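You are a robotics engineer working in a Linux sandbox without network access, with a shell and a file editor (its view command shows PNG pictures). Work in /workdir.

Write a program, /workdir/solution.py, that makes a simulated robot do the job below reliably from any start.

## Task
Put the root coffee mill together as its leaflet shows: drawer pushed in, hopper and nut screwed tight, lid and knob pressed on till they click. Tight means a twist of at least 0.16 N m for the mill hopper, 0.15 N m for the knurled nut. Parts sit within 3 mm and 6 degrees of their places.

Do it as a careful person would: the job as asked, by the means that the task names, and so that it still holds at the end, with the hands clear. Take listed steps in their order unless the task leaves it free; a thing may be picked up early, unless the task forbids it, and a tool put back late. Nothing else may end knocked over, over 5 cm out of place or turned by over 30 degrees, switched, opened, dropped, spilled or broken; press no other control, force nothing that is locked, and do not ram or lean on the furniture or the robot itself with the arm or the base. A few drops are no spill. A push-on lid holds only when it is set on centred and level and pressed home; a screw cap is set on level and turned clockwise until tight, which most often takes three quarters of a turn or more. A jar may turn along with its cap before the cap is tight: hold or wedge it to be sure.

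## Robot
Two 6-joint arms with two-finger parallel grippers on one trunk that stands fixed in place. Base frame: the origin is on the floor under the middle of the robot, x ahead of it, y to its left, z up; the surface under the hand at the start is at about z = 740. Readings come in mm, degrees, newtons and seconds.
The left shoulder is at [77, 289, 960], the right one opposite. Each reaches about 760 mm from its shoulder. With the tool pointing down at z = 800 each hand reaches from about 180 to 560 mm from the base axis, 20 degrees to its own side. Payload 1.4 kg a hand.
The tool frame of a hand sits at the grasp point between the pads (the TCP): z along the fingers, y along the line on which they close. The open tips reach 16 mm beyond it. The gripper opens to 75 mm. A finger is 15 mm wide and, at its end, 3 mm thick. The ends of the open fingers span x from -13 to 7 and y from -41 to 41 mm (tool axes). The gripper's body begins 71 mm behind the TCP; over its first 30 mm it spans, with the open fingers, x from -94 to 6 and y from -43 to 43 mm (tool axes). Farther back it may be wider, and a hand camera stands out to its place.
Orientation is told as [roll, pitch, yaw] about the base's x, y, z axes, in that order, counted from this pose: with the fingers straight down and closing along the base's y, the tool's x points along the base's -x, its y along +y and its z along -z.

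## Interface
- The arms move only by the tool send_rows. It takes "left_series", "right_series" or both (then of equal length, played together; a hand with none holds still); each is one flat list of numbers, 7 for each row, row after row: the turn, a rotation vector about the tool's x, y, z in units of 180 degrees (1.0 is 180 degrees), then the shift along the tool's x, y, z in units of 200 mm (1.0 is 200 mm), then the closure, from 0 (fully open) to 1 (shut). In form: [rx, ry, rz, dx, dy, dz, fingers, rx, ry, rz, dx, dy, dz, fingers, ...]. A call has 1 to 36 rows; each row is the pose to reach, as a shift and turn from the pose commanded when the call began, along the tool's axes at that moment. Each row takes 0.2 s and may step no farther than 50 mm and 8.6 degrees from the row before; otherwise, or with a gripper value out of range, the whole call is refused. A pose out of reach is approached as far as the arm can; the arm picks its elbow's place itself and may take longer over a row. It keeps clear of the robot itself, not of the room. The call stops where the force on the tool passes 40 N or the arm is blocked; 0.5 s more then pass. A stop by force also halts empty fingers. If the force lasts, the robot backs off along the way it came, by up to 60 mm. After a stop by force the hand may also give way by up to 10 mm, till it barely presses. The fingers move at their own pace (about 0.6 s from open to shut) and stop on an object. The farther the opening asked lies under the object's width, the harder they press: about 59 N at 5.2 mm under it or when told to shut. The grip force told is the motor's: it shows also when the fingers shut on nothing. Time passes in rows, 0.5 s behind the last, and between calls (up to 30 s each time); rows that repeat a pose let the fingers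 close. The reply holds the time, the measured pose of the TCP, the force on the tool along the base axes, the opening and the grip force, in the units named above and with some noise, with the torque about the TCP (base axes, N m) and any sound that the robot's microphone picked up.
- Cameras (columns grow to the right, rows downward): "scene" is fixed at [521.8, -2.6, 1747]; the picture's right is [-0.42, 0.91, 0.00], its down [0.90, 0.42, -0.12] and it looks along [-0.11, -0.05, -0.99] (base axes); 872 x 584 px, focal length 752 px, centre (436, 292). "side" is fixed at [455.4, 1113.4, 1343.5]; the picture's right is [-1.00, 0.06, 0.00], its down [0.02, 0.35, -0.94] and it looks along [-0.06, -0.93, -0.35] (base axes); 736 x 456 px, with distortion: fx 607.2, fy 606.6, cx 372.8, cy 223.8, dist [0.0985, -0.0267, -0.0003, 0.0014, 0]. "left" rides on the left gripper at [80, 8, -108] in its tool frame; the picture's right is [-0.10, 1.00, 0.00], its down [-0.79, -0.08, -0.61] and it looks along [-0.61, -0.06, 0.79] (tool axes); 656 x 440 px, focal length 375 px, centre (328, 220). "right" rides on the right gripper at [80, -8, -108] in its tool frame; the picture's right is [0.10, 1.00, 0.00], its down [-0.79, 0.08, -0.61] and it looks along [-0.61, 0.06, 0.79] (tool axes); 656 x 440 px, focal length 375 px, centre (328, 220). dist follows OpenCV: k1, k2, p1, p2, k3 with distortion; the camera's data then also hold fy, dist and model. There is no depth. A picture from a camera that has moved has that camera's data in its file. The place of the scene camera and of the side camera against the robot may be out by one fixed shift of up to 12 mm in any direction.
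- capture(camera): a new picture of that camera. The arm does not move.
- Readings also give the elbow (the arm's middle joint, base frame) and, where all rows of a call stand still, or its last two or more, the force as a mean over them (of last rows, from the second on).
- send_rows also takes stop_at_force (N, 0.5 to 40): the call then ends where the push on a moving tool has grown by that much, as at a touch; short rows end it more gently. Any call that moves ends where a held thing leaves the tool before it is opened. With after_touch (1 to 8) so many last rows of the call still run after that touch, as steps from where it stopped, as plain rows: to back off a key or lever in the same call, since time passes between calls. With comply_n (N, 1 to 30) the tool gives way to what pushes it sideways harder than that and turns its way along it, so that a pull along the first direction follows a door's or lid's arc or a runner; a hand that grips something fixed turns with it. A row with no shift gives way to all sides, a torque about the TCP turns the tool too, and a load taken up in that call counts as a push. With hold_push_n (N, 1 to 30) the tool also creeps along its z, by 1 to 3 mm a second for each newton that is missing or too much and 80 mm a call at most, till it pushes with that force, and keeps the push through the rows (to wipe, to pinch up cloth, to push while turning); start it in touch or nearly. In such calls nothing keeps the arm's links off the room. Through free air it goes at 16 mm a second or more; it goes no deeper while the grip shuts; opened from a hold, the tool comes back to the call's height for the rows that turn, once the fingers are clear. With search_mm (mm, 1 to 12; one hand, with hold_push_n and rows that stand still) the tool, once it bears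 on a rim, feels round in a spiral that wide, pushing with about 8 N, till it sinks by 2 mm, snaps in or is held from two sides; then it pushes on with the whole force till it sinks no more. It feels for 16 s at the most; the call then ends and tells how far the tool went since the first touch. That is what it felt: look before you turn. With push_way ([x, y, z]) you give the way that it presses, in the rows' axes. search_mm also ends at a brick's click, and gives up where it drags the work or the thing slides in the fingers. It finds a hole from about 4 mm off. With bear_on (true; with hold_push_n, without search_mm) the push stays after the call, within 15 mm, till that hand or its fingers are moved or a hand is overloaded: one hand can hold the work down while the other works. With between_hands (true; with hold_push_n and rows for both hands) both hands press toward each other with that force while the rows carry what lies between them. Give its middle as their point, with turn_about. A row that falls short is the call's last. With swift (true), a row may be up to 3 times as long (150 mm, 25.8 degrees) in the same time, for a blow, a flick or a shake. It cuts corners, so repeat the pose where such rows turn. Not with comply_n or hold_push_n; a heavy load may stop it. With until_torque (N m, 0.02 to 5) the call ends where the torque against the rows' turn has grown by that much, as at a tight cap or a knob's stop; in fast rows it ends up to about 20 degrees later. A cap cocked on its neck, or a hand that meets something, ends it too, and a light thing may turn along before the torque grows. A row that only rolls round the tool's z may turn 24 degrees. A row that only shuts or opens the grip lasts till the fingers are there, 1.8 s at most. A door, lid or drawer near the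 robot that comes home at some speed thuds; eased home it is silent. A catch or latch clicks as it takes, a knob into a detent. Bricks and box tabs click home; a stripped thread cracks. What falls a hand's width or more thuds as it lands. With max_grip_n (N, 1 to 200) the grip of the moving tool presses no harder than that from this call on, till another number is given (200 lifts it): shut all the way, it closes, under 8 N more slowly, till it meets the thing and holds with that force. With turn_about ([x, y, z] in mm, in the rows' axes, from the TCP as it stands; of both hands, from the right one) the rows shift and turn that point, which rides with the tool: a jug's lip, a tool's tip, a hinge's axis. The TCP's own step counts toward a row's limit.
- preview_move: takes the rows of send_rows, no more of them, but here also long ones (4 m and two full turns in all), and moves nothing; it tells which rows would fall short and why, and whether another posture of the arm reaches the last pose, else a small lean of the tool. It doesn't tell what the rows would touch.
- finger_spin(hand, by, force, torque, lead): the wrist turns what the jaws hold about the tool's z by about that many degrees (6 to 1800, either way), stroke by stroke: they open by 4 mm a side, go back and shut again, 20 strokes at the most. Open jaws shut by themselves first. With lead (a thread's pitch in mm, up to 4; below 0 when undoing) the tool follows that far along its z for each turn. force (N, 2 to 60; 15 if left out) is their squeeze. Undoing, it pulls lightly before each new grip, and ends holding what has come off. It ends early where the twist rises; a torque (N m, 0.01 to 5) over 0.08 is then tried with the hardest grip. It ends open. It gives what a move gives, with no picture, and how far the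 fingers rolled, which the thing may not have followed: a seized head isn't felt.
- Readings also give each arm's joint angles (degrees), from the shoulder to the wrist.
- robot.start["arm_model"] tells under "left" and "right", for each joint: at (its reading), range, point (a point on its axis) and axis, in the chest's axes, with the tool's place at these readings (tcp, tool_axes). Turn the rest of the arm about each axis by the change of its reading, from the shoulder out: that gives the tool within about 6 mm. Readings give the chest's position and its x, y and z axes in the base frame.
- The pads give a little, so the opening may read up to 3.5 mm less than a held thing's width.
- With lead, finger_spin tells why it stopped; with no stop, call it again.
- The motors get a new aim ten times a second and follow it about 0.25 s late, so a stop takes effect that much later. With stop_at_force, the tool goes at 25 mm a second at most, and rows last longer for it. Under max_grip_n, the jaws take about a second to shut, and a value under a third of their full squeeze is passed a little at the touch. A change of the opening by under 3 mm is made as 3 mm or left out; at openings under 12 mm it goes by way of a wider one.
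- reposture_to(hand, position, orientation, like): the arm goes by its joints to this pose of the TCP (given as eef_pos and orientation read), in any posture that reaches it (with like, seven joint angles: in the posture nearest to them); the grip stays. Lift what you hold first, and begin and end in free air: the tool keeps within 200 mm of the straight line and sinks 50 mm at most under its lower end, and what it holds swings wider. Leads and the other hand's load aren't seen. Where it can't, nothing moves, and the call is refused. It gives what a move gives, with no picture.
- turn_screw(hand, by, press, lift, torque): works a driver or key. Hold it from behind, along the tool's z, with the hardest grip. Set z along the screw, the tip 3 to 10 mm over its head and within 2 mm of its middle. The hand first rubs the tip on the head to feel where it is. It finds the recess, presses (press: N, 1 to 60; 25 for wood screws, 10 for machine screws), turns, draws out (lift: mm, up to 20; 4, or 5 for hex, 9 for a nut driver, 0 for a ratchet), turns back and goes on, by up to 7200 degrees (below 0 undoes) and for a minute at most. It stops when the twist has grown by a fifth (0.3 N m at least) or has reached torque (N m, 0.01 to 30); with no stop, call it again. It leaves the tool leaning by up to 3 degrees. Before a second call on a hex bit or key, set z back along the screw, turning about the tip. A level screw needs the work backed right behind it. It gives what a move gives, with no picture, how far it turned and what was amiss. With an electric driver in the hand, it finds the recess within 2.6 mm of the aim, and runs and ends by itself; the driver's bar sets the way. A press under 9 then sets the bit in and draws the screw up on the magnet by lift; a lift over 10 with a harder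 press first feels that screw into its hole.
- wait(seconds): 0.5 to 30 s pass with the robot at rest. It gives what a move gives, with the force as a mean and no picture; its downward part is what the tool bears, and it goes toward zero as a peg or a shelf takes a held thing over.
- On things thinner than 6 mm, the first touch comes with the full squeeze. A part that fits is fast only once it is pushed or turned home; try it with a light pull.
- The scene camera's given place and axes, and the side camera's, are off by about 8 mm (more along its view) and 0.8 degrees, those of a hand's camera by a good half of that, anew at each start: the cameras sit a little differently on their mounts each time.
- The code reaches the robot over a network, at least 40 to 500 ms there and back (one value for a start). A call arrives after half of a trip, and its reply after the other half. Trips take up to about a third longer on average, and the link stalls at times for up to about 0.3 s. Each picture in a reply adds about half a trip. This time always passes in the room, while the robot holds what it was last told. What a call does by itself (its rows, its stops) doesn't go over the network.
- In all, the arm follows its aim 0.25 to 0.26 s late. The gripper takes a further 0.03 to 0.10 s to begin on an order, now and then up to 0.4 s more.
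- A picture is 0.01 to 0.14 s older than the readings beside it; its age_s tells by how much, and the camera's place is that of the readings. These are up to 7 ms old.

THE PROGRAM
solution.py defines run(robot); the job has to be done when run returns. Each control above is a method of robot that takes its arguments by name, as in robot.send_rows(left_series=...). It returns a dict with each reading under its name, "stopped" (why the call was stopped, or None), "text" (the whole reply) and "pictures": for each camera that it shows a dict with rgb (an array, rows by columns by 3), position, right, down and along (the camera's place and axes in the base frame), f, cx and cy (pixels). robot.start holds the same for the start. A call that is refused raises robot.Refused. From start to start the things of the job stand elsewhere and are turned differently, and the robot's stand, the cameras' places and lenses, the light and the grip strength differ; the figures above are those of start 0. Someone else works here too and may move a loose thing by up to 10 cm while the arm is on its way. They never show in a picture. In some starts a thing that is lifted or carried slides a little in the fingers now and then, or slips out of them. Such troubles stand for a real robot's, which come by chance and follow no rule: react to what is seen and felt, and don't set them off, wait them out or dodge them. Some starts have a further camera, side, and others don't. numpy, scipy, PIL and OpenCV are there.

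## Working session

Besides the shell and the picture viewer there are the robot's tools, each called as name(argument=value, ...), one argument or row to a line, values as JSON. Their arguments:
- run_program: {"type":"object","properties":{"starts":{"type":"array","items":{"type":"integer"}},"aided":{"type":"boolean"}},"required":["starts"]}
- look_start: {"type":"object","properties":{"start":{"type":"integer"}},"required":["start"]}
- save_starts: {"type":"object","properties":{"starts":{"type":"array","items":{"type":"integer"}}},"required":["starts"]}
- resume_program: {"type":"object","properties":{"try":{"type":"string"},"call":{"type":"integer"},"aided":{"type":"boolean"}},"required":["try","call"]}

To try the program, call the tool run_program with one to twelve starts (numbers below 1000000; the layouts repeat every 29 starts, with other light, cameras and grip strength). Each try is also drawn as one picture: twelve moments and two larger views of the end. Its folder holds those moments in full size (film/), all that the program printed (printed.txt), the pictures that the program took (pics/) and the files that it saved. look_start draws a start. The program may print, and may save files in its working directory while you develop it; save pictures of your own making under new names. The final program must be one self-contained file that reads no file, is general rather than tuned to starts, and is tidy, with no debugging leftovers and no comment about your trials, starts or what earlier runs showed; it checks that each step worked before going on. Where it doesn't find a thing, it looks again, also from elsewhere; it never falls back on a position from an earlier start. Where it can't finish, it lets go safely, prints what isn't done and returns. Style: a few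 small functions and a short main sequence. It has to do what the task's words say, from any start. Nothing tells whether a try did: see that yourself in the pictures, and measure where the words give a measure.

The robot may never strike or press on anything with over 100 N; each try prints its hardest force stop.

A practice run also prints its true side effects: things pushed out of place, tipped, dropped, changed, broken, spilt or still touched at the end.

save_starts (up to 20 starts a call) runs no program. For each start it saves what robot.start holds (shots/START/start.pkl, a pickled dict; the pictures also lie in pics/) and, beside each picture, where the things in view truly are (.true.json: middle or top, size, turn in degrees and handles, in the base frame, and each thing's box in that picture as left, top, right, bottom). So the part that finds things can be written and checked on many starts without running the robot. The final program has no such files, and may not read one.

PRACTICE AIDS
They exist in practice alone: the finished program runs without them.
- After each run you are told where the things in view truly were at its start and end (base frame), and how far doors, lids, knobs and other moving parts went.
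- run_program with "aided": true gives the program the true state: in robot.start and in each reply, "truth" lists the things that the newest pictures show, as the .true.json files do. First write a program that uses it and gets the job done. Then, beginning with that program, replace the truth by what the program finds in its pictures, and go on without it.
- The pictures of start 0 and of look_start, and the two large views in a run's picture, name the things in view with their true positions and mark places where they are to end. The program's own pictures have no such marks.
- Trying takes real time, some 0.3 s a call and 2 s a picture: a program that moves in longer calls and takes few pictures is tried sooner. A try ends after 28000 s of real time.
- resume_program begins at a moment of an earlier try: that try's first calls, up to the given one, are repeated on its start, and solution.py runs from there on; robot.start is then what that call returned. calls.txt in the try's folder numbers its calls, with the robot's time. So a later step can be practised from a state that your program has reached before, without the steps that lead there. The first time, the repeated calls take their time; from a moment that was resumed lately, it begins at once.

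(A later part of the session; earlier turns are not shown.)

```bash
cd /workdir; ls; ls src dev; cat src/1_geometry.py src/2_shapes.py
```

```text
dev
pics
runs
shots
solution.py
src
start0
dev:
ba.py
build.sh
fing.py
geo.py
kin.py
lib0.py
log.py
rd.py
sol.py
tdet.py
tplan.py
vis.py

src:
1_geometry.py
2_shapes.py
3_vision.py
4_arm.py
5_bench.py
6_plan.py
"""Assembles the root coffee mill.

The scene camera finds the mill and its parts. The hand cameras fit edge models of them, which
also tells how far each arm truly is from its readings. Lengths are in mm, angles in degrees.
"""
from dataclasses import dataclass, field

import cv2
import numpy as np
from numpy.linalg import inv, norm
from scipy.spatial.transform import Rotation

TABLE = 740.0


class Trouble(Exception):
    """A step did not work."""


# ---------------------------------------------------------------- frames and kinematics

def shift(x=0.0, y=0.0, z=0.0):
    """4x4 translation; takes arrays too."""
    xyz = np.stack(np.broadcast_arrays(x, y, z), -1)
    pose = np.tile(np.eye(4), xyz.shape[:-1] + (1, 1))
    pose[..., :3, 3] = xyz
    return pose


def spin(axis, angle):
    """4x4 rotation about 'x', 'y' or 'z'; takes an array of angles too."""
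    i, j = {'x': (1, 2), 'y': (2, 0), 'z': (0, 1)}[axis]
    angle = np.radians(angle)
    pose = np.tile(np.eye(4), angle.shape + (1, 1))
    pose[..., i, i] = pose[..., j, j] = np.cos(angle)
    pose[..., j, i], pose[..., i, j] = np.sin(angle), -np.sin(angle)
    return pose


def from_vector(vector):
    """Pose from a shift and a rotation vector."""
    pose = shift(*vector[:3])
    pose[:3, :3] = Rotation.from_rotvec(vector[3:], degrees=True).as_matrix()
    return pose


def to_vector(pose):
    return np.concatenate([pose[..., :3, 3], Rotation.from_matrix(pose[..., :3, :3]).as_rotvec(degrees=True)], -1)


def difference(goal, pose):
    """Shift and turn from a pose to a goal, in base axes."""
    return np.concatenate([(goal - pose)[..., :3, 3], to_vector(goal @ inv(pose))[..., 3:]], -1)


def apply(pose, points):
    return np.asarray(points) @ np.swapaxes(pose[..., :3, :3], -1, -2) + pose[..., None, :3, 3]


def upright(x, y, z=TABLE, yaw=0.0):
    return shift(x, y, z) @ spin('z', yaw)


def bearing(vector):
    return np.degrees(np.arctan2(vector[..., 1], vector[..., 0]))


def yaw_of(pose):
    return bearing(pose[..., :2, 0])


def tilt_of(pose):
    return np.degrees(np.arccos(np.clip(pose[2, 2], -1, 1)))


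def wrap(angle, period=360):
    return (angle + period / 2) % period - period / 2


DOWN = spin('y', 180)
SHOULDER = {'left': np.array([60.0, 300.0, 960.0]), 'right': np.array([60.0, -300.0, 960.0])}
UPPER_ARM, FOREARM, STRAIGHT_ELBOW = 264.0, np.hypot(245, 60), 13.76
WRIST, WRIST_TO_TCP = 74.1, shift(44, 0, 166.2)
JOINT_LOW = np.array([-140, -80, STRAIGHT_ELBOW + 5, -87, -87, -117])
JOINT_HIGH = np.array([140, 115, 170, 87, 87, 117])


def forward(side, q):
    """TCP pose at these six joint angles."""
    q = np.moveaxis(q, -1, 0)
    return (shift(*SHOULDER[side]) @ spin('z', q[0]) @ shift(20) @ spin('y', q[1]) @ shift(z=UPPER_ARM)
            @ spin('y', q[2] - 90) @ shift(245, 0, 60) @ spin('y', q[3] - 90) @ shift(z=-WRIST)
            @ spin('x', q[4]) @ spin('z', -q[5]) @ DOWN @ WRIST_TO_TCP)


def inverse(side, pose):
    """Joint angles for TCP poses; an elbow under STRAIGHT_ELBOW tells how far a pose is out of reach."""
    wrist = (pose @ inv(WRIST_TO_TCP))[..., :3, 3] - SHOULDER[side]
    base = bearing(wrist)
    local = spin('z', -base) @ pose
    lean = np.arctan2(local[..., 0, 2], -local[..., 2, 2])
    out = norm(wrist[..., :2], axis=-1) - 20 - WRIST * np.sin(lean)
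    up = wrist[..., 2] + WRIST * np.cos(lean)
    cosine = (out ** 2 + up ** 2 - UPPER_ARM ** 2 - FOREARM ** 2) / (2 * UPPER_ARM * FOREARM)
    bend = np.arccos(np.clip(cosine, -1, 1))
    shoulder = np.degrees(np.arctan2(out, up) - np.arctan2(FOREARM * np.sin(bend), UPPER_ARM + FOREARM * np.cos(bend)))
    elbow = np.degrees(bend) + STRAIGHT_ELBOW - 100 * np.maximum(cosine - 1, 0)
    hand = spin('y', np.degrees(lean)) @ local
    return np.stack([base, shoulder, elbow, 180 - shoulder - elbow - np.degrees(lean),
                     np.degrees(np.arcsin(np.clip(local[..., 1, 2], -1, 1))),
                     np.degrees(np.arctan2(hand[..., 0, 1], -hand[..., 0, 0]))], -1)


def room_to_limits(q):
    return np.minimum(q - JOINT_LOW, JOINT_HIGH - q).min(-1)


# ---------------------------------------------------------------- shapes of the things

@dataclass
class Box:
    colour: str
    x: tuple
    y: tuple
    z: tuple

    def corners(self):
        return np.array([(x, y, z) for x in self.x for y in self.y for z in self.z], float)

    def hides(self, points, rays):
        low, high = np.array([self.x, self.y, self.z]).T
        a, b = (low + 0.12 - points) / rays, (high - 0.12 - points) / rays
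        return np.maximum(np.minimum(a, b).max(1), 0) < np.minimum(np.maximum(a, b).min(1), 1)

    def holds(self, points):
        low, high = np.array([self.x, self.y, self.z]).T
        return ((points > low) & (points < high)).all(1)

    def distance(self, points):
        low, high = np.array([self.x, self.y, self.z]).T
        return signed_distance(np.maximum(low - points, points - high))

    def edges(self, eye):
        corners = self.corners()
        return [line(corners[i], corners[i | bit]) for bit in (1, 2, 4) for i in range(8) if not i & bit]


@dataclass
class Round:
    """A cylinder, tube or cone about z. rims names its sharp circles: b(ottom), t(op), h(ole)."""
    colour: str
    z: tuple
    radius: tuple
    rims: str = ''
    hole: float = 0.0
    x: float = 0.0

    def corners(self):
        return np.vstack([circle(r, z, self.x, 24)[:, :3] for r, z in zip(self.radius, self.z)])

    def hides(self, points, rays):
        flat, along = points[:, :2] - (self.x, 0), rays[:, :2]
        a, b = ((z - points[:, 2]) / rays[:, 2] for z in (self.z[0] + 0.12, self.z[1] - 0.12))
        enter, leave = np.maximum(np.minimum(a, b), 0), np.minimum(np.maximum(a, b), 1)
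        nearest = np.clip(-(flat * along).sum(1) / (along ** 2).sum(1), enter, np.maximum(enter, leave))
        hit, widest = False, 0
        for t in (nearest, enter, leave):
            radius = norm(flat + along * t[:, None], axis=1)
            hit |= radius < np.interp(points[:, 2] + t * rays[:, 2], self.z, self.radius) - 0.2
            widest = np.maximum(widest, radius)
        return (enter < leave) & hit & (widest > self.hole + 0.12)

    def distance(self, points):
        x, y, z = points.T
        return signed_distance(np.c_[np.hypot(x - self.x, y) - max(self.radius),
                                     np.maximum(self.z[0] - z, z - self.z[1])])

    def edges(self, eye):
        (z0, z1), (r0, r1) = self.z, self.radius
        rims = {'b': (r0, z0), 't': (r1, z1), 'h': (self.hole, z1)}
        found = [circle(*rims[rim], self.x) for rim in self.rims]
        cosine = (r0 + (r1 - r0) * (eye[2] - z0) / (z1 - z0)) / np.hypot(eye[0] - self.x, eye[1])
        for sign in (-1, 1) if abs(cosine) < 1 else ():
            angle = np.arctan2(eye[1], eye[0] - self.x) + sign * np.arccos(cosine)
            ends = [(self.x + r * np.cos(angle), r * np.sin(angle), z) for r, z in zip(self.radius, self.z)]
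            found.append(line(*ends))
        return found


def signed_distance(beyond):
    return norm(np.maximum(beyond, 0), axis=1) + np.minimum(beyond.max(1), 0)


def corners_of(shape):
    return np.vstack([solid.corners() for solid in shape])


def line(a, b, step=1.5):
    """Points along a line, each with its direction."""
    a, b = np.array(a, float), np.array(b, float)
    count = max(2, int(norm(b - a) / step))
    points = a + np.outer((np.arange(count) + 0.5) / count, b - a)
    return np.c_[points, np.tile((b - a) / norm(b - a), (count, 1))]


def circle(radius, z, x=0.0, count=None):
    angle = np.linspace(0, 2 * np.pi, count or int(4.5 * radius + 8), endpoint=False)
    cos, sin = np.cos(angle), np.sin(angle)
    return np.c_[x + radius * cos, radius * sin, z + 0 * cos, -sin, cos, 0 * cos]


def lathe(colour, profile):
    """A smooth body from (z, radius) pairs."""
    return [Round(colour, (z0, z1), (r0, r1), 'b' if z0 == 0 else '')
            for (z0, r0), (z1, r1) in zip(profile, profile[1:])]


def hidden(points, eye, things):
    """Which points the (shape, pose) pairs hide from the eye."""
    result = np.zeros(len(points), bool)
    for shape, pose in things:
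        local = apply(inv(pose), points)
        rays = apply(inv(pose), [eye]) - local + 1e-7
        for solid in shape:
            result |= solid.hides(local, rays)
    return result


def outline(shape, eye):
    """Edge points of a shape with their directions; seams between flush boxes are left out."""
    boxes = [solid for solid in shape if isinstance(solid, Box)]
    found = [edge for solid in shape if isinstance(solid, Round) for edge in solid.edges(eye)]
    if boxes:
        edges = np.vstack([edge for box in boxes for edge in box.edges(eye)])
        a, b = np.roll(edges[:, 3:], 1, 1) * 0.05, np.roll(edges[:, 3:], 2, 1) * 0.05
        filled = sum(np.any([box.holds(edges[:, :3] + step) for box in boxes], 0).astype(int)
                     for step in (a + b, a - b, b - a, -a - b))
        found.append(edges[filled % 2 == 1])
    return np.vstack(found)


BODY = [Box('wood', (-53, 53), (-53, 53), (0, 8)),
        Box('wood', (-44, 44), (-44, -26), (8, 70)), Box('wood', (-44, 44), (26, 44), (8, 70)),
        Box('wood', (-44, -34), (-26, 26), (8, 40)), Box('wood', (-44, 44), (-26, 26), (40, 70)),
        Box('wood', (-50, 50), (-50, 50), (70, 80)), Round('steel', (80, 88), (23, 23), 'th', 19.3)]
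LUGS = [Box('iron', (-11, 11), (-75, -53), (0, 2)), Box('iron', (-11, 11), (53, 75), (0, 2))]
BLOCK = [Box('wood', (-28, 28), (-28, 28), (0, 16.7))]
LEAFLET, LEAFLET_LEAN = [Box('paper', (-150, 0), (-210, 210), (0, 320))], spin('y', -34)
SHELF = [Box('dark', (-80, 160), (-410, 410), (TABLE, 893))]
SHAPES = {
    'drawer': [Box('wood', (-48.7, 25.7), (-25, -21.5), (0, 30)), Box('wood', (-48.7, 25.7), (21.5, 25), (0, 30)),
               Box('wood', (-48.7, -45.2), (-21.5, 21.5), (0, 30)), Box('wood', (-45.2, 25.7), (-21.5, 21.5), (0, 3)),
               Box('wood', (25.7, 31.7), (-29, 29), (0, 36)), Round('gold', (13, 23), (6.5, 6.5), x=42)],
    'spindle': [Round('steel', (0, 15), (4, 4)), Round('steel', (15, 28), (12.5, 7)),
                Round('steel', (28, 88), (6, 6), 't'), Box('steel', (-3.6, 3.6), (-3.6, 3.6), (88, 95)),
                Round('steel', (95, 103), (3, 3), 't')],
    'burr': [Round('iron', (0, 16), (18.9, 18.9), 'bth', 14.9)],
    'hopper': [Round('red', (0, 50), (29, 29), 'bth', 26)],
    'lid': [Round('iron', (0, 5), (25.5, 25.5), 'b'), Round('iron', (5, 8.8), (29, 29), 'bt', 6.3),
            Round('iron', (8.8, 17.8), (13, 13), 'bth', 6.3)],
    'spacer': [Round('steel', (0, 9), (11.1, 11.1), 'bth', 7)],
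    'crank': [Box('iron', (-10, -3.9), (-10, 10), (0, 7.8)), Box('iron', (3.9, 10), (-10, 10), (0, 7.8)),
              Box('iron', (-3.9, 3.9), (-10, -3.9), (0, 7.8)), Box('iron', (-3.9, 3.9), (3.9, 10), (0, 7.8)),
              Box('iron', (10, 74), (-6.1, 6.1), (0, 7.3)), Round('steel', (7.3, 25), (3, 3), 't', x=65.5)],
    'nut': [Round('gold', (0, 10.8), (12.4, 12.4), 'bt')] + lathe('gold', [(10.8, 8.3), (14, 6.5), (17, 1.5)]),
    'knob': lathe('red', [(0, 8.6), (9, 11.4), (18, 12.3), (23, 11.8), (27, 7.7), (29, 1)]),
}

# One finger as the hand camera sees it, in tool axes, y counted from its pad.
FINGER = np.array([(-46, 2, -30), (-7.9, -0.3, 13.1), (4.6, 0.3, 16.2), (6, 2.6, 15.3), (5.9, 7.5, -11.8),
                   (6.2, 23.2, -50.3), (6.2, 24, -70), (6.2, 0, -70), (-60, 0, -45)])
RAIL = np.array([(x, y, z) for x in (7, -10) for y in (-70, 70) for z in (-56, -90)])
MOUNT = {side: shift(79.85, 7.95 * sign, -108.2) @ spin('z', 90 + 5.6 * sign) @ spin('x', -37.72)
         for side, sign in (('left', 1), ('right', -1))}


def fingers(gap):
    return [(FINGER + (0, gap / 2, 0)) * (1, sign, 1) for sign in (-1, 1)]



def hand_points(gap, mount):
    """Points on the hand in tool axes, and the room that each needs."""
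    levels = np.array([-15, -7, 2, 12, 22, 32, 42, 52])
    front, thick = np.interp(levels, (-15, 30, 52), (-9, -47, -92)), np.interp(levels, (-15, 12, 52), (3.5, 7.5, 24))
    finger = [(x, sign * (gap / 2 + y), -z) for z, far, outer in zip(levels, front, thick) for sign in (-1, 1)
              for x in np.linspace(6, far, int(3 - far / 14)) for y in (0, outer)]
    palm = [(x, y, -71) for x in np.linspace(-94, 6, 7) for y in np.linspace(-45, 45, 7)]
    wrist = [circle(radius, z, -44, 12)[:, :3] for radius, z in ((45, -100), (35, -140), (50, -190), (50, -240))]
    camera = apply(mount, Box('dark', (-11, 11), (-11, 11), (-24, -2)).corners())
    points = np.vstack([finger, palm, *wrist, camera, [(x, 0, -114) for x in range(0, 80, 15)]])
    return points, np.where(np.arange(len(points)) < len(finger), 1.0, 4.0)
```

```bash
cd /workdir; cat src/3_vision.py src/4_arm.py
```

```text
# ---------------------------------------------------------------- pictures

# log red/blue, log green/blue and log brightness against the table's paint, and their spread
COLOURS = {'table': ((0, 0, -0.1), (0.07, 0.05, 0.4)), 'dark': ((0.1, 0.03, -1.2), (0.25, 0.15, 0.4)),
           'iron': ((0.24, 0.08, -0.4), (0.08, 0.05, 0.35)), 'steel': ((0.26, 0.1, 0.5), (0.13, 0.07, 0.35)),
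           'wood': ((0.64, 0.29, -0.2), (0.16, 0.09, 0.5)), 'red': ((0.95, 0.1, -0.5), (0.3, 0.09, 0.6)),
           'gold': ((1.15, 0.76, -0.1), (0.35, 0.22, 0.6))}


class View:
    """A picture with its camera's pose; blind marks the pixels that the hand itself covers."""

    def __init__(self, picture, pose=None):
        self.rgb = np.asarray(picture['rgb'], np.float32)
        self.focal, self.centre = picture['f'], np.array([picture['cx'], picture['cy']]) - 0.5
        self.pose = pose
        if pose is None:
            self.pose = shift(*picture['position'])
            self.pose[:3, :3] = np.array([picture['right'], picture['down'], picture['along']]).T
        self.blind = np.zeros(self.rgb.shape[:2], np.uint8)
        self._slopes, self._colours = {}, None

    def pixels(self, points):
        local = apply(inv(self.pose), points)
        return local[..., :2] / np.maximum(local[..., 2:], 10) * self.focal + self.centre

    def on_level(self, pixels, z):
        rays = np.c_[(pixels - self.centre) / self.focal, np.ones(len(pixels))] @ self.pose[:3, :3].T
        return self.pose[:3, 3] + rays * (z - self.pose[2, 3]) / rays[:, 2:]

    def sample(self, image, pixels, outside=0):
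        maps = pixels.astype(np.float32).reshape(len(pixels), -1, 2)
        return cv2.remap(image, maps, None, cv2.INTER_LINEAR, borderValue=outside)

    def sees(self, points):
        return self.sample(self.blind, self.pixels(points), outside=1)[:, 0] == 0

    def contrast(self, pixels, normals, blur=0.7):
        """Slope of the colours across an edge: all of it, and its excess over the slope along the edge."""
        if blur not in self._slopes:
            smooth = cv2.GaussianBlur(np.sqrt(self.rgb + 8), (0, 0), blur)
            self._slopes[blur] = [cv2.Scharr(smooth, -1, i, 1 - i) * blur / 22 for i in (1, 0)]
        gx, gy = (self.sample(slope, pixels) for slope in self._slopes[blur])
        nx, ny = normals.T.astype(np.float32)[:, :, None, None]
        across, along = norm(gx * nx + gy * ny, axis=2), norm(gx * ny - gy * nx, axis=2)
        return across, np.maximum(across - along, 0)

    def colours(self):
        """For each colour, how likely each pixel shows it."""
        if self._colours is None:
            log = np.log(cv2.GaussianBlur(self.rgb, (0, 0), 0.8) + 6)
            tone = np.dstack([log[..., 0] - log[..., 2], log[..., 1] - log[..., 2], log.mean(2)])
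            lit = tone[tone[..., 2] > np.percentile(tone[..., 2], 20)][::7]
            paint = np.percentile(lit, 6, axis=0)
            for _ in range(4):
                paint = np.median(lit[abs(lit[:, 0] - paint[0]) < 0.07], axis=0)
            odds = {name: np.exp(-0.5 * (((tone - paint - mean) / spread) ** 2).sum(2)).astype(np.float32)
                    for name, (mean, spread) in COLOURS.items()}
            total = sum(odds.values()) + 0.005
            self._colours = {name: odd / total for name, odd in odds.items()}
        return self._colours


def fill(image, pixels, value):
    hull = cv2.convexHull(np.round(np.clip(pixels, -2000, 3000) * 16).astype(np.int32))
    cv2.fillConvexPoly(image, hull, value, shift=4)


def paint(view, shape, pose, image, corner=(0, 0)):
    """Draws a shape into an image as numbers of colours, counted from 1."""
    names = list(COLOURS)
    for solid in shape:
        fill(image, view.pixels(apply(pose, solid.corners())) - corner, 1 + names.index(solid.colour))
        if 'h' in getattr(solid, 'rims', '') and solid.colour != 'red':
            hole = circle(solid.hole * 0.85, solid.z[1])[:, :3]
            fill(image, view.pixels(apply(pose, hole)) - corner, 1 + names.index('dark'))


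def likeness(view, shape, pose, slack):
    """How well the colours of a shape on the table match near this pose: (score, better pose)."""
    scale = view.focal / norm(pose[:3, 3] - view.pose[:3, 3])
    pixels = view.pixels(apply(pose, corners_of(shape)))
    rim, slack = int(7 * scale) + 1, int(slack * scale) + 1
    low, high = np.floor(pixels.min(0)).astype(int) - rim, np.ceil(pixels.max(0)).astype(int) + rim
    if (high - low).max() > 700:
        return 0.0, pose
    drawn = np.zeros((high - low)[::-1], np.uint8)
    paint(view, shape, pose, drawn, low)
    around = cv2.distanceTransform((drawn == 0).astype(np.uint8), cv2.DIST_L2, 3)
    window = np.dstack(np.meshgrid(*(np.arange(a - slack, b + slack) for a, b in zip(low, high))))
    known = 1 - view.sample(view.blind, window, outside=1).astype(np.float32)
    colours = view.colours()

    def share(image, region):
        image = known * view.sample(image, window) + 0.4 * (1 - known)
        return cv2.matchTemplate(image, region.astype(np.float32), cv2.TM_CCORR) / region.sum()

    regions = {name: drawn == 1 + i for i, name in enumerate(COLOURS) if (drawn == 1 + i).any()}
    weights = {name: np.sqrt(region.sum()) for name, region in regions.items()}
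    images = {**colours, 'dark': colours['dark'] + 0.6 * (colours['table'] + colours['iron']),
              'iron': colours['iron'] + 0.5 * colours['dark']}
    inside = sum(weights[name] * share(images[name], region) for name, region in regions.items())
    main = max(weights, key=weights.get)
    outside = share(colours['table'] + 0.5 * (1 - colours['table'] - colours[main]), (around > 1) & (around < rim))
    _, score, _, best = cv2.minMaxLoc(inside / sum(weights.values()) * outside)
    middle = apply(pose, [(0, 0, shape[-1].z[1] / 2)])
    moved = view.on_level(view.pixels(middle) + best - slack, middle[0, 2]) - middle
    return score, shift(*moved[0]) @ pose


def search(view, shape, near, radius, period, claimed=0):
    """Poses of a shape on the table by its colours, best first. period: its symmetry in yaw, 0 if round."""
    corners = corners_of(shape)
    size, middle = np.sort(np.ptp(corners[:, :2], axis=0)), (corners.min(0) + corners.max(0)) / 2
    steps = np.arange(-radius, radius + 1, 2.0)
    grid = np.dstack([*np.meshgrid(near[0] + steps, near[1] + steps), np.full((len(steps),) * 2, TABLE + middle[2])])
    colours, pixels = view.colours(), view.pixels(grid)
    wanted = view.sample(colours[shape[0].colour] * ((view.blind | claimed) == 0), pixels)
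    table = view.sample(colours['table'], pixels)
    response = cv2.GaussianBlur(wanted, (0, 0), size[0] / 7) * cv2.GaussianBlur(table, (0, 0), size[1] / 3)
    peaks = (response == cv2.dilate(response, np.ones((11, 11)))) & (response > 0.02)
    found = []
    for x, y, _ in grid[peaks][np.argsort(-response[peaks])[:14]]:
        starts = [upright(x, y, yaw=yaw) @ shift(-middle[0]) for yaw in range(0, period or 1, 15)]
        found.append(max((likeness(view, shape, pose, size[1] / 3 + 4) for pose in starts), key=lambda f: f[0]))
    found = sorted(found, key=lambda f: -f[0])[:4]
    for step in (7, 3):
        turns = [spin('z', yaw) for yaw in ((-step, 0, step) if period else (0,))]
        found = [max((likeness(view, shape, pose @ turn, 6) for turn in turns), key=lambda f: f[0])
                 for _, pose in found]
    return sorted(found, key=lambda f: -f[0])


@dataclass
class Fit:
    pose: np.ndarray
    certainty: np.ndarray    # information matrix of a small move in the thing's own axes
    support: float           # share of its visible edge points that the picture confirms
    count: int               # number of visible edge points


def edges_in_view(view, shape, pose, others):
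    eye = view.pose[:3, 3]
    edges = shape if isinstance(shape, np.ndarray) else outline(shape, apply(inv(pose), [eye])[0])
    points = apply(pose, edges[:, :3])
    solids = [] if isinstance(shape, np.ndarray) else [(shape, pose)]
    return edges[view.sees(points) & ~hidden(points, eye, solids + list(others))]


def project_edges(view, edges, pose):
    """Pixels and normals of edge points, and how the pixels follow a small move of the thing."""
    pixels = view.pixels(apply(pose, edges[:, :3]))
    along = view.pixels(apply(pose, edges[:, :3] + 0.1 * edges[:, 3:])) - pixels
    normals = along[:, ::-1] * (1, -1) / (norm(along, axis=1, keepdims=True) + 1e-9)
    moved = [view.pixels(apply(pose @ from_vector(0.01 * step), edges[:, :3])) for step in np.eye(6)]
    return pixels, normals, np.stack([(m - pixels) / 0.01 for m in moved], -1)


def nearest_edges(view, pixels, normals, width):
    """Distance to the likeliest edge along each normal, and its weight."""
    offsets = np.arange(-width - 1, width + 1.1, 0.5)
    slope, strength = view.contrast(pixels[:, None] + normals[:, None] * offsets[:, None], normals)
    peak = (slope[:, 1:-1] >= slope[:, :-2]) & (slope[:, 1:-1] > slope[:, 2:])
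    strength = strength[:, 1:-1] * peak
    best = (strength / (strength + 0.25) * np.exp(-0.5 * (offsets[1:-1] / (0.6 * width)) ** 2)).argmax(1)
    rows = np.arange(len(best))
    left, top, right = (slope[rows, best + i] for i in range(3))
    distance = offsets[best + 1] + 0.25 * np.clip((right - left) / np.maximum(2 * top - left - right, 1e-6), -1, 1)
    strength = strength[rows, best] ** 2
    return distance, strength / (strength + 0.015) / (1 + (distance / max(0.6, width / 4)) ** 2) ** 1.5


def rough_fit(view, edges, pose, spread):
    """Random search within the spread for the move that lays most edge points on edges."""
    random = np.random.default_rng(0)
    pixels, normals, follow = project_edges(view, edges[::len(edges) // 160 + 1], pose)
    mean, cover = np.zeros(6), np.diag(np.square(spread))
    for blur in (3, 3, 1.5, 1.5, 1.5, 0.7):
        moves = np.vstack([mean, random.multivariate_normal(mean, cover, 1200)])
        strength = view.contrast(pixels[:, None] + np.einsum('nik,mk->nmi', follow, moves), normals, blur)[1]
        score = (strength / (strength + 0.2)).mean(0) - 0.003 * ((moves / spread) ** 2).sum(1)
        best = moves[np.argsort(-score)[:30]]
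        mean, cover = best[:5].mean(0), np.cov(best.T) + 0.1 * cover
    return pose @ from_vector(best[0])


def fit(view, shape, guess, spread, others=()):
    """Lays a shape's edges on the picture; spread is how far off the guess may be in its own axes."""
    best = Fit(guess, np.zeros((6, 6)), 0.0, 0)
    prior = np.diag(1 / np.square(spread))
    edges = edges_in_view(view, shape, guess, others)
    for pose in (guess, rough_fit(view, edges, guess, spread)) if len(edges) > 12 else ():
        for step, width in enumerate((5, 4, 4, 3, 3, 2, 2, 2, 2)):
            if step % 3 == 0:
                edges = edges_in_view(view, shape, pose, others)
            if len(edges) <= 12:
                break
            pixels, normals, follow = project_edges(view, edges, pose)
            distance, weight = nearest_edges(view, pixels, normals, width)
            rows = np.einsum('ni,nik->nk', normals, follow)
            certainty = rows.T @ (rows * weight[:, None])
            pull = rows.T @ (weight * distance) + prior @ to_vector(inv(pose) @ guess)
            pose = pose @ from_vector(np.linalg.solve(certainty + prior, pull))
        else:
            best = max(best, Fit(pose, certainty, weight.mean(), len(edges)), key=lambda f: f.support)
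    return best



# ---------------------------------------------------------------- the arms

ROW_LIMIT = np.array([45.0, 8.0])
STICKING = np.array([0.05, 0.25, 0.15, 0.25, 0.12, 0.1])
SUBSETS = (np.arange(1, 64)[:, None] >> np.arange(6) & 1).astype(float)
# How far the arm may be from its readings: six joint offsets and the shift of its base.
ERROR_SPREAD = np.array([2, 2, 2, 2, 2, 2, 15, 15, 3.0])


def jacobian(function, x):
    """How a pose follows the entries of x, in base axes."""
    return difference(function(x + 1e-3 * np.eye(len(x))), function(x)).T / 1e-3


def step_sizes(poses):
    """Length and turn of each step of a path."""
    steps = to_vector(inv(poses[:-1]) @ poses[1:])
    return np.c_[norm(steps[:, :3], axis=1), norm(steps[:, 3:], axis=1)]


def resample(path, marks, places):
    return np.stack([np.interp(places, marks, joint) for joint in path.T], -1)


class Arm:
    """An arm with its readings, the estimate of its errors, and moves that make up for its friction."""

    def __init__(self, robot, side):
        self.robot, self.side = robot, side
        self.errors, self.doubt = np.zeros(len(ERROR_SPREAD)), np.diag(ERROR_SPREAD ** 2)
        self.lead, self.closure, self.mount = np.zeros(6), 0.0, MOUNT[side]
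        self.read(robot.start)
        self.seen_at = self.q

    def read(self, reply):
        side = self.side
        sign = 1 if side == 'right' else -1
        q = np.delete(reply[side + '_joint angles'], 2) * (sign, 1, 1, 1, -sign, sign) + (0, 0, 0, 0, 90 * sign, 0)
        follow = jacobian(lambda angles: forward(side, angles), q)[:3]
        missing = reply[side + '_eef_pos'] - forward(side, q)[:3, 3]
        self.q = q + follow.T @ np.linalg.solve(follow @ follow.T + np.eye(3), missing)
        self.gap, self.force = reply[side + '_finger_gap'], np.array(reply[side + '_contact_force'])
        self.reply = reply

    def pose_at(self, q, errors=None):
        """True TCP pose at these joint readings."""
        errors = self.errors if errors is None else errors
        return shift(*errors[..., 6:9].T) @ forward(self.side, q + errors[..., :6])

    def joints_for(self, poses):
        return inverse(self.side, shift(*-self.errors[6:9]) @ poses) - self.errors[:6]

    @property
    def pose(self):
        return self.pose_at(self.q)

    def call(self, commands, **options):
        """Sends commanded poses as rows; the first of them is where the command stands."""
        moves = to_vector(inv(commands[0]) @ commands[1:])
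        rows = np.c_[moves[:, 3:] / 180, moves[:, :3] / 200, np.full(len(moves), self.closure)]
        self.read(self.robot.send_rows(**{self.side + '_series': rows.ravel().tolist()}, **options))

    def play(self, path, boost=0.85, **options):
        """Takes the joints through a path; the command leads each joint by the lag that its friction causes."""
        reach = norm(self.pose[:2, 3] - SHOULDER[self.side][:2])
        lag = np.array([0.28, 0.4 + 0.0019 * reach, 0.9, 0.9, 0.78, 0.7])
        path, leads = np.vstack([self.q, path]), [self.lead]
        for step in np.diff(path, axis=0):
            pushed = leads[-1] + 30 * step
            leads.append(np.clip(pushed, np.minimum(-boost * lag, leads[-1]), np.maximum(boost * lag, leads[-1])))
        aims = path + leads
        pieces = np.ceil((step_sizes(forward(self.side, aims)) / ROW_LIMIT).max(1) + 1e-6)
        marks = np.r_[0, np.cumsum(pieces)]
        commands = forward(self.side, resample(aims, marks, np.arange(marks[-1] + 1)))
        for first in range(0, len(commands) - 1, 36):
            self.call(commands[first:first + 37], **options)
            if self.reply['stopped']:
                break
        left_over = np.clip(aims[-1] - self.q, -0.85 * lag, 0.85 * lag)
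        self.lead = np.where(abs(leads[-1]) >= boost * lag, leads[-1], left_over)

    def follow(self, path, speed=30.0, **options):
        """Follows a path of joint angles, easing in and out; speed is in mm a row."""
        path = np.vstack([self.q, path])
        path = resample(path, np.arange(len(path)), np.linspace(0, len(path) - 1, 4 * len(path) - 3))
        marks = np.r_[0, np.cumsum((step_sizes(forward(self.side, path)) / (speed, speed / 4.5)).max(1) + 1e-6)]
        count = int(marks[-1]) + 3
        pace = np.minimum(np.minimum(np.arange(count), np.arange(count)[::-1]) + 1, 3)
        self.play(resample(path, marks, marks[-1] * np.cumsum(pace) / pace.sum()), **options)
        if self.reply['stopped'] and not options:
            raise Trouble(f'the {self.side} arm was stopped: {self.reply["stopped"]}')

    def move(self, goal, speed=12.0, **options):
        """Straight move of the TCP."""
        start = self.pose
        way = to_vector(inv(start) @ goal)
        path = self.joints_for(np.array([start @ from_vector(way * share) for share in np.linspace(0.2, 1, 5)]))
        if room_to_limits(path[-1]) < -3:
            raise Trouble(f'a pose is out of reach of the {self.side} arm')
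        self.follow(path, speed, **options)

    def settle(self, goal, point=np.eye(4), within=(0.4, 1.0, 0.6), tries=8):
        """Creeps till a frame on the tool is at the goal (sideways, in height, in angle), moving few joints."""
        weights = 1 / np.repeat(within, (2, 1, 3))
        for _ in range(tries):
            error = weights * difference(goal, self.pose @ point)
            if max(norm(error[:2]), abs(error[2]), norm(error[3:])) < 1:
                return
            follow = (weights[:, None] * jacobian(lambda q: self.pose_at(q) @ point, self.q)) * SUBSETS[:, None]
            back = np.swapaxes(follow, 1, 2)
            steps = np.linalg.solve(back @ follow + 0.5 * np.eye(6), back @ error[:, None])
            cost = (((follow @ steps)[..., 0] - error) ** 2).sum(1) + ((follow * STICKING) ** 2).sum((1, 2))
            self.play([self.q + np.clip(steps[cost.argmin(), :, 0], -4, 4)], boost=0.6)

    def set_gap(self, gap, **options):
        self.closure = float(np.clip(1 - gap / 75, 0, 1))
        self.call(np.array([np.eye(4)] * 3), **options)

    def look(self):
        """A picture of the hand camera, placed by the present estimate."""
        picture = self.robot.capture(camera=self.side)['pictures'][self.side]
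        view = View(picture, self.mount)
        for outline_points in [*fingers(self.gap), RAIL]:
            fill(view.blind, view.pixels(outline_points), 1)
        view.blind = cv2.dilate(view.blind, np.ones((7, 7), np.uint8))
        view.pose = self.pose @ self.mount
        return view

    def calibrate_camera(self):
        """Finds how the camera sits on the hand from the outline of the fingers."""
        view = View(self.robot.capture(camera=self.side)['pictures'][self.side], MOUNT[self.side])
        edges = np.vstack([line(a, b) for finger in fingers(self.gap) for a, b in zip(finger[:5], finger[1:6])])
        found = fit(view, edges, np.eye(4), (4.5, 3, 5.5, 0.25, 0.25, 0.25))
        self.mount = inv(found.pose) @ MOUNT[self.side]
        return found.support

    def learn(self, view, found, true_pose, freedom):
        """Corrects the errors and the view from a thing seen at found.pose; freedom is the doubt in its true pose."""
        in_tool = inv(self.pose) @ found.pose
        travelled = min(abs(self.q - self.seen_at).max(), 60)
        self.doubt[:6, :6] += np.eye(6) * (0.1 ** 2 + (0.01 * travelled) ** 2)
        noise = inv(found.certainty / 10 + 1e-4 * np.eye(6)) + np.diag(np.square(freedom))
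        start = self.errors
        for _ in range(2):
            steps = np.vstack([np.zeros(len(start)), 1e-3 * np.eye(len(start))])
            misses = to_vector(inv(true_pose) @ self.pose_at(self.q, self.errors + steps) @ in_tool)
            follow = (misses[1:] - misses[0]).T / 1e-3
            gain = self.doubt @ follow.T @ inv(follow @ self.doubt @ follow.T + noise)
            self.errors = start - gain @ (misses[0] - follow @ (self.errors - start))
        self.doubt -= gain @ follow @ self.doubt
        self.seen_at, view.pose = self.q, self.pose @ self.mount
        return self.pose @ in_tool
```

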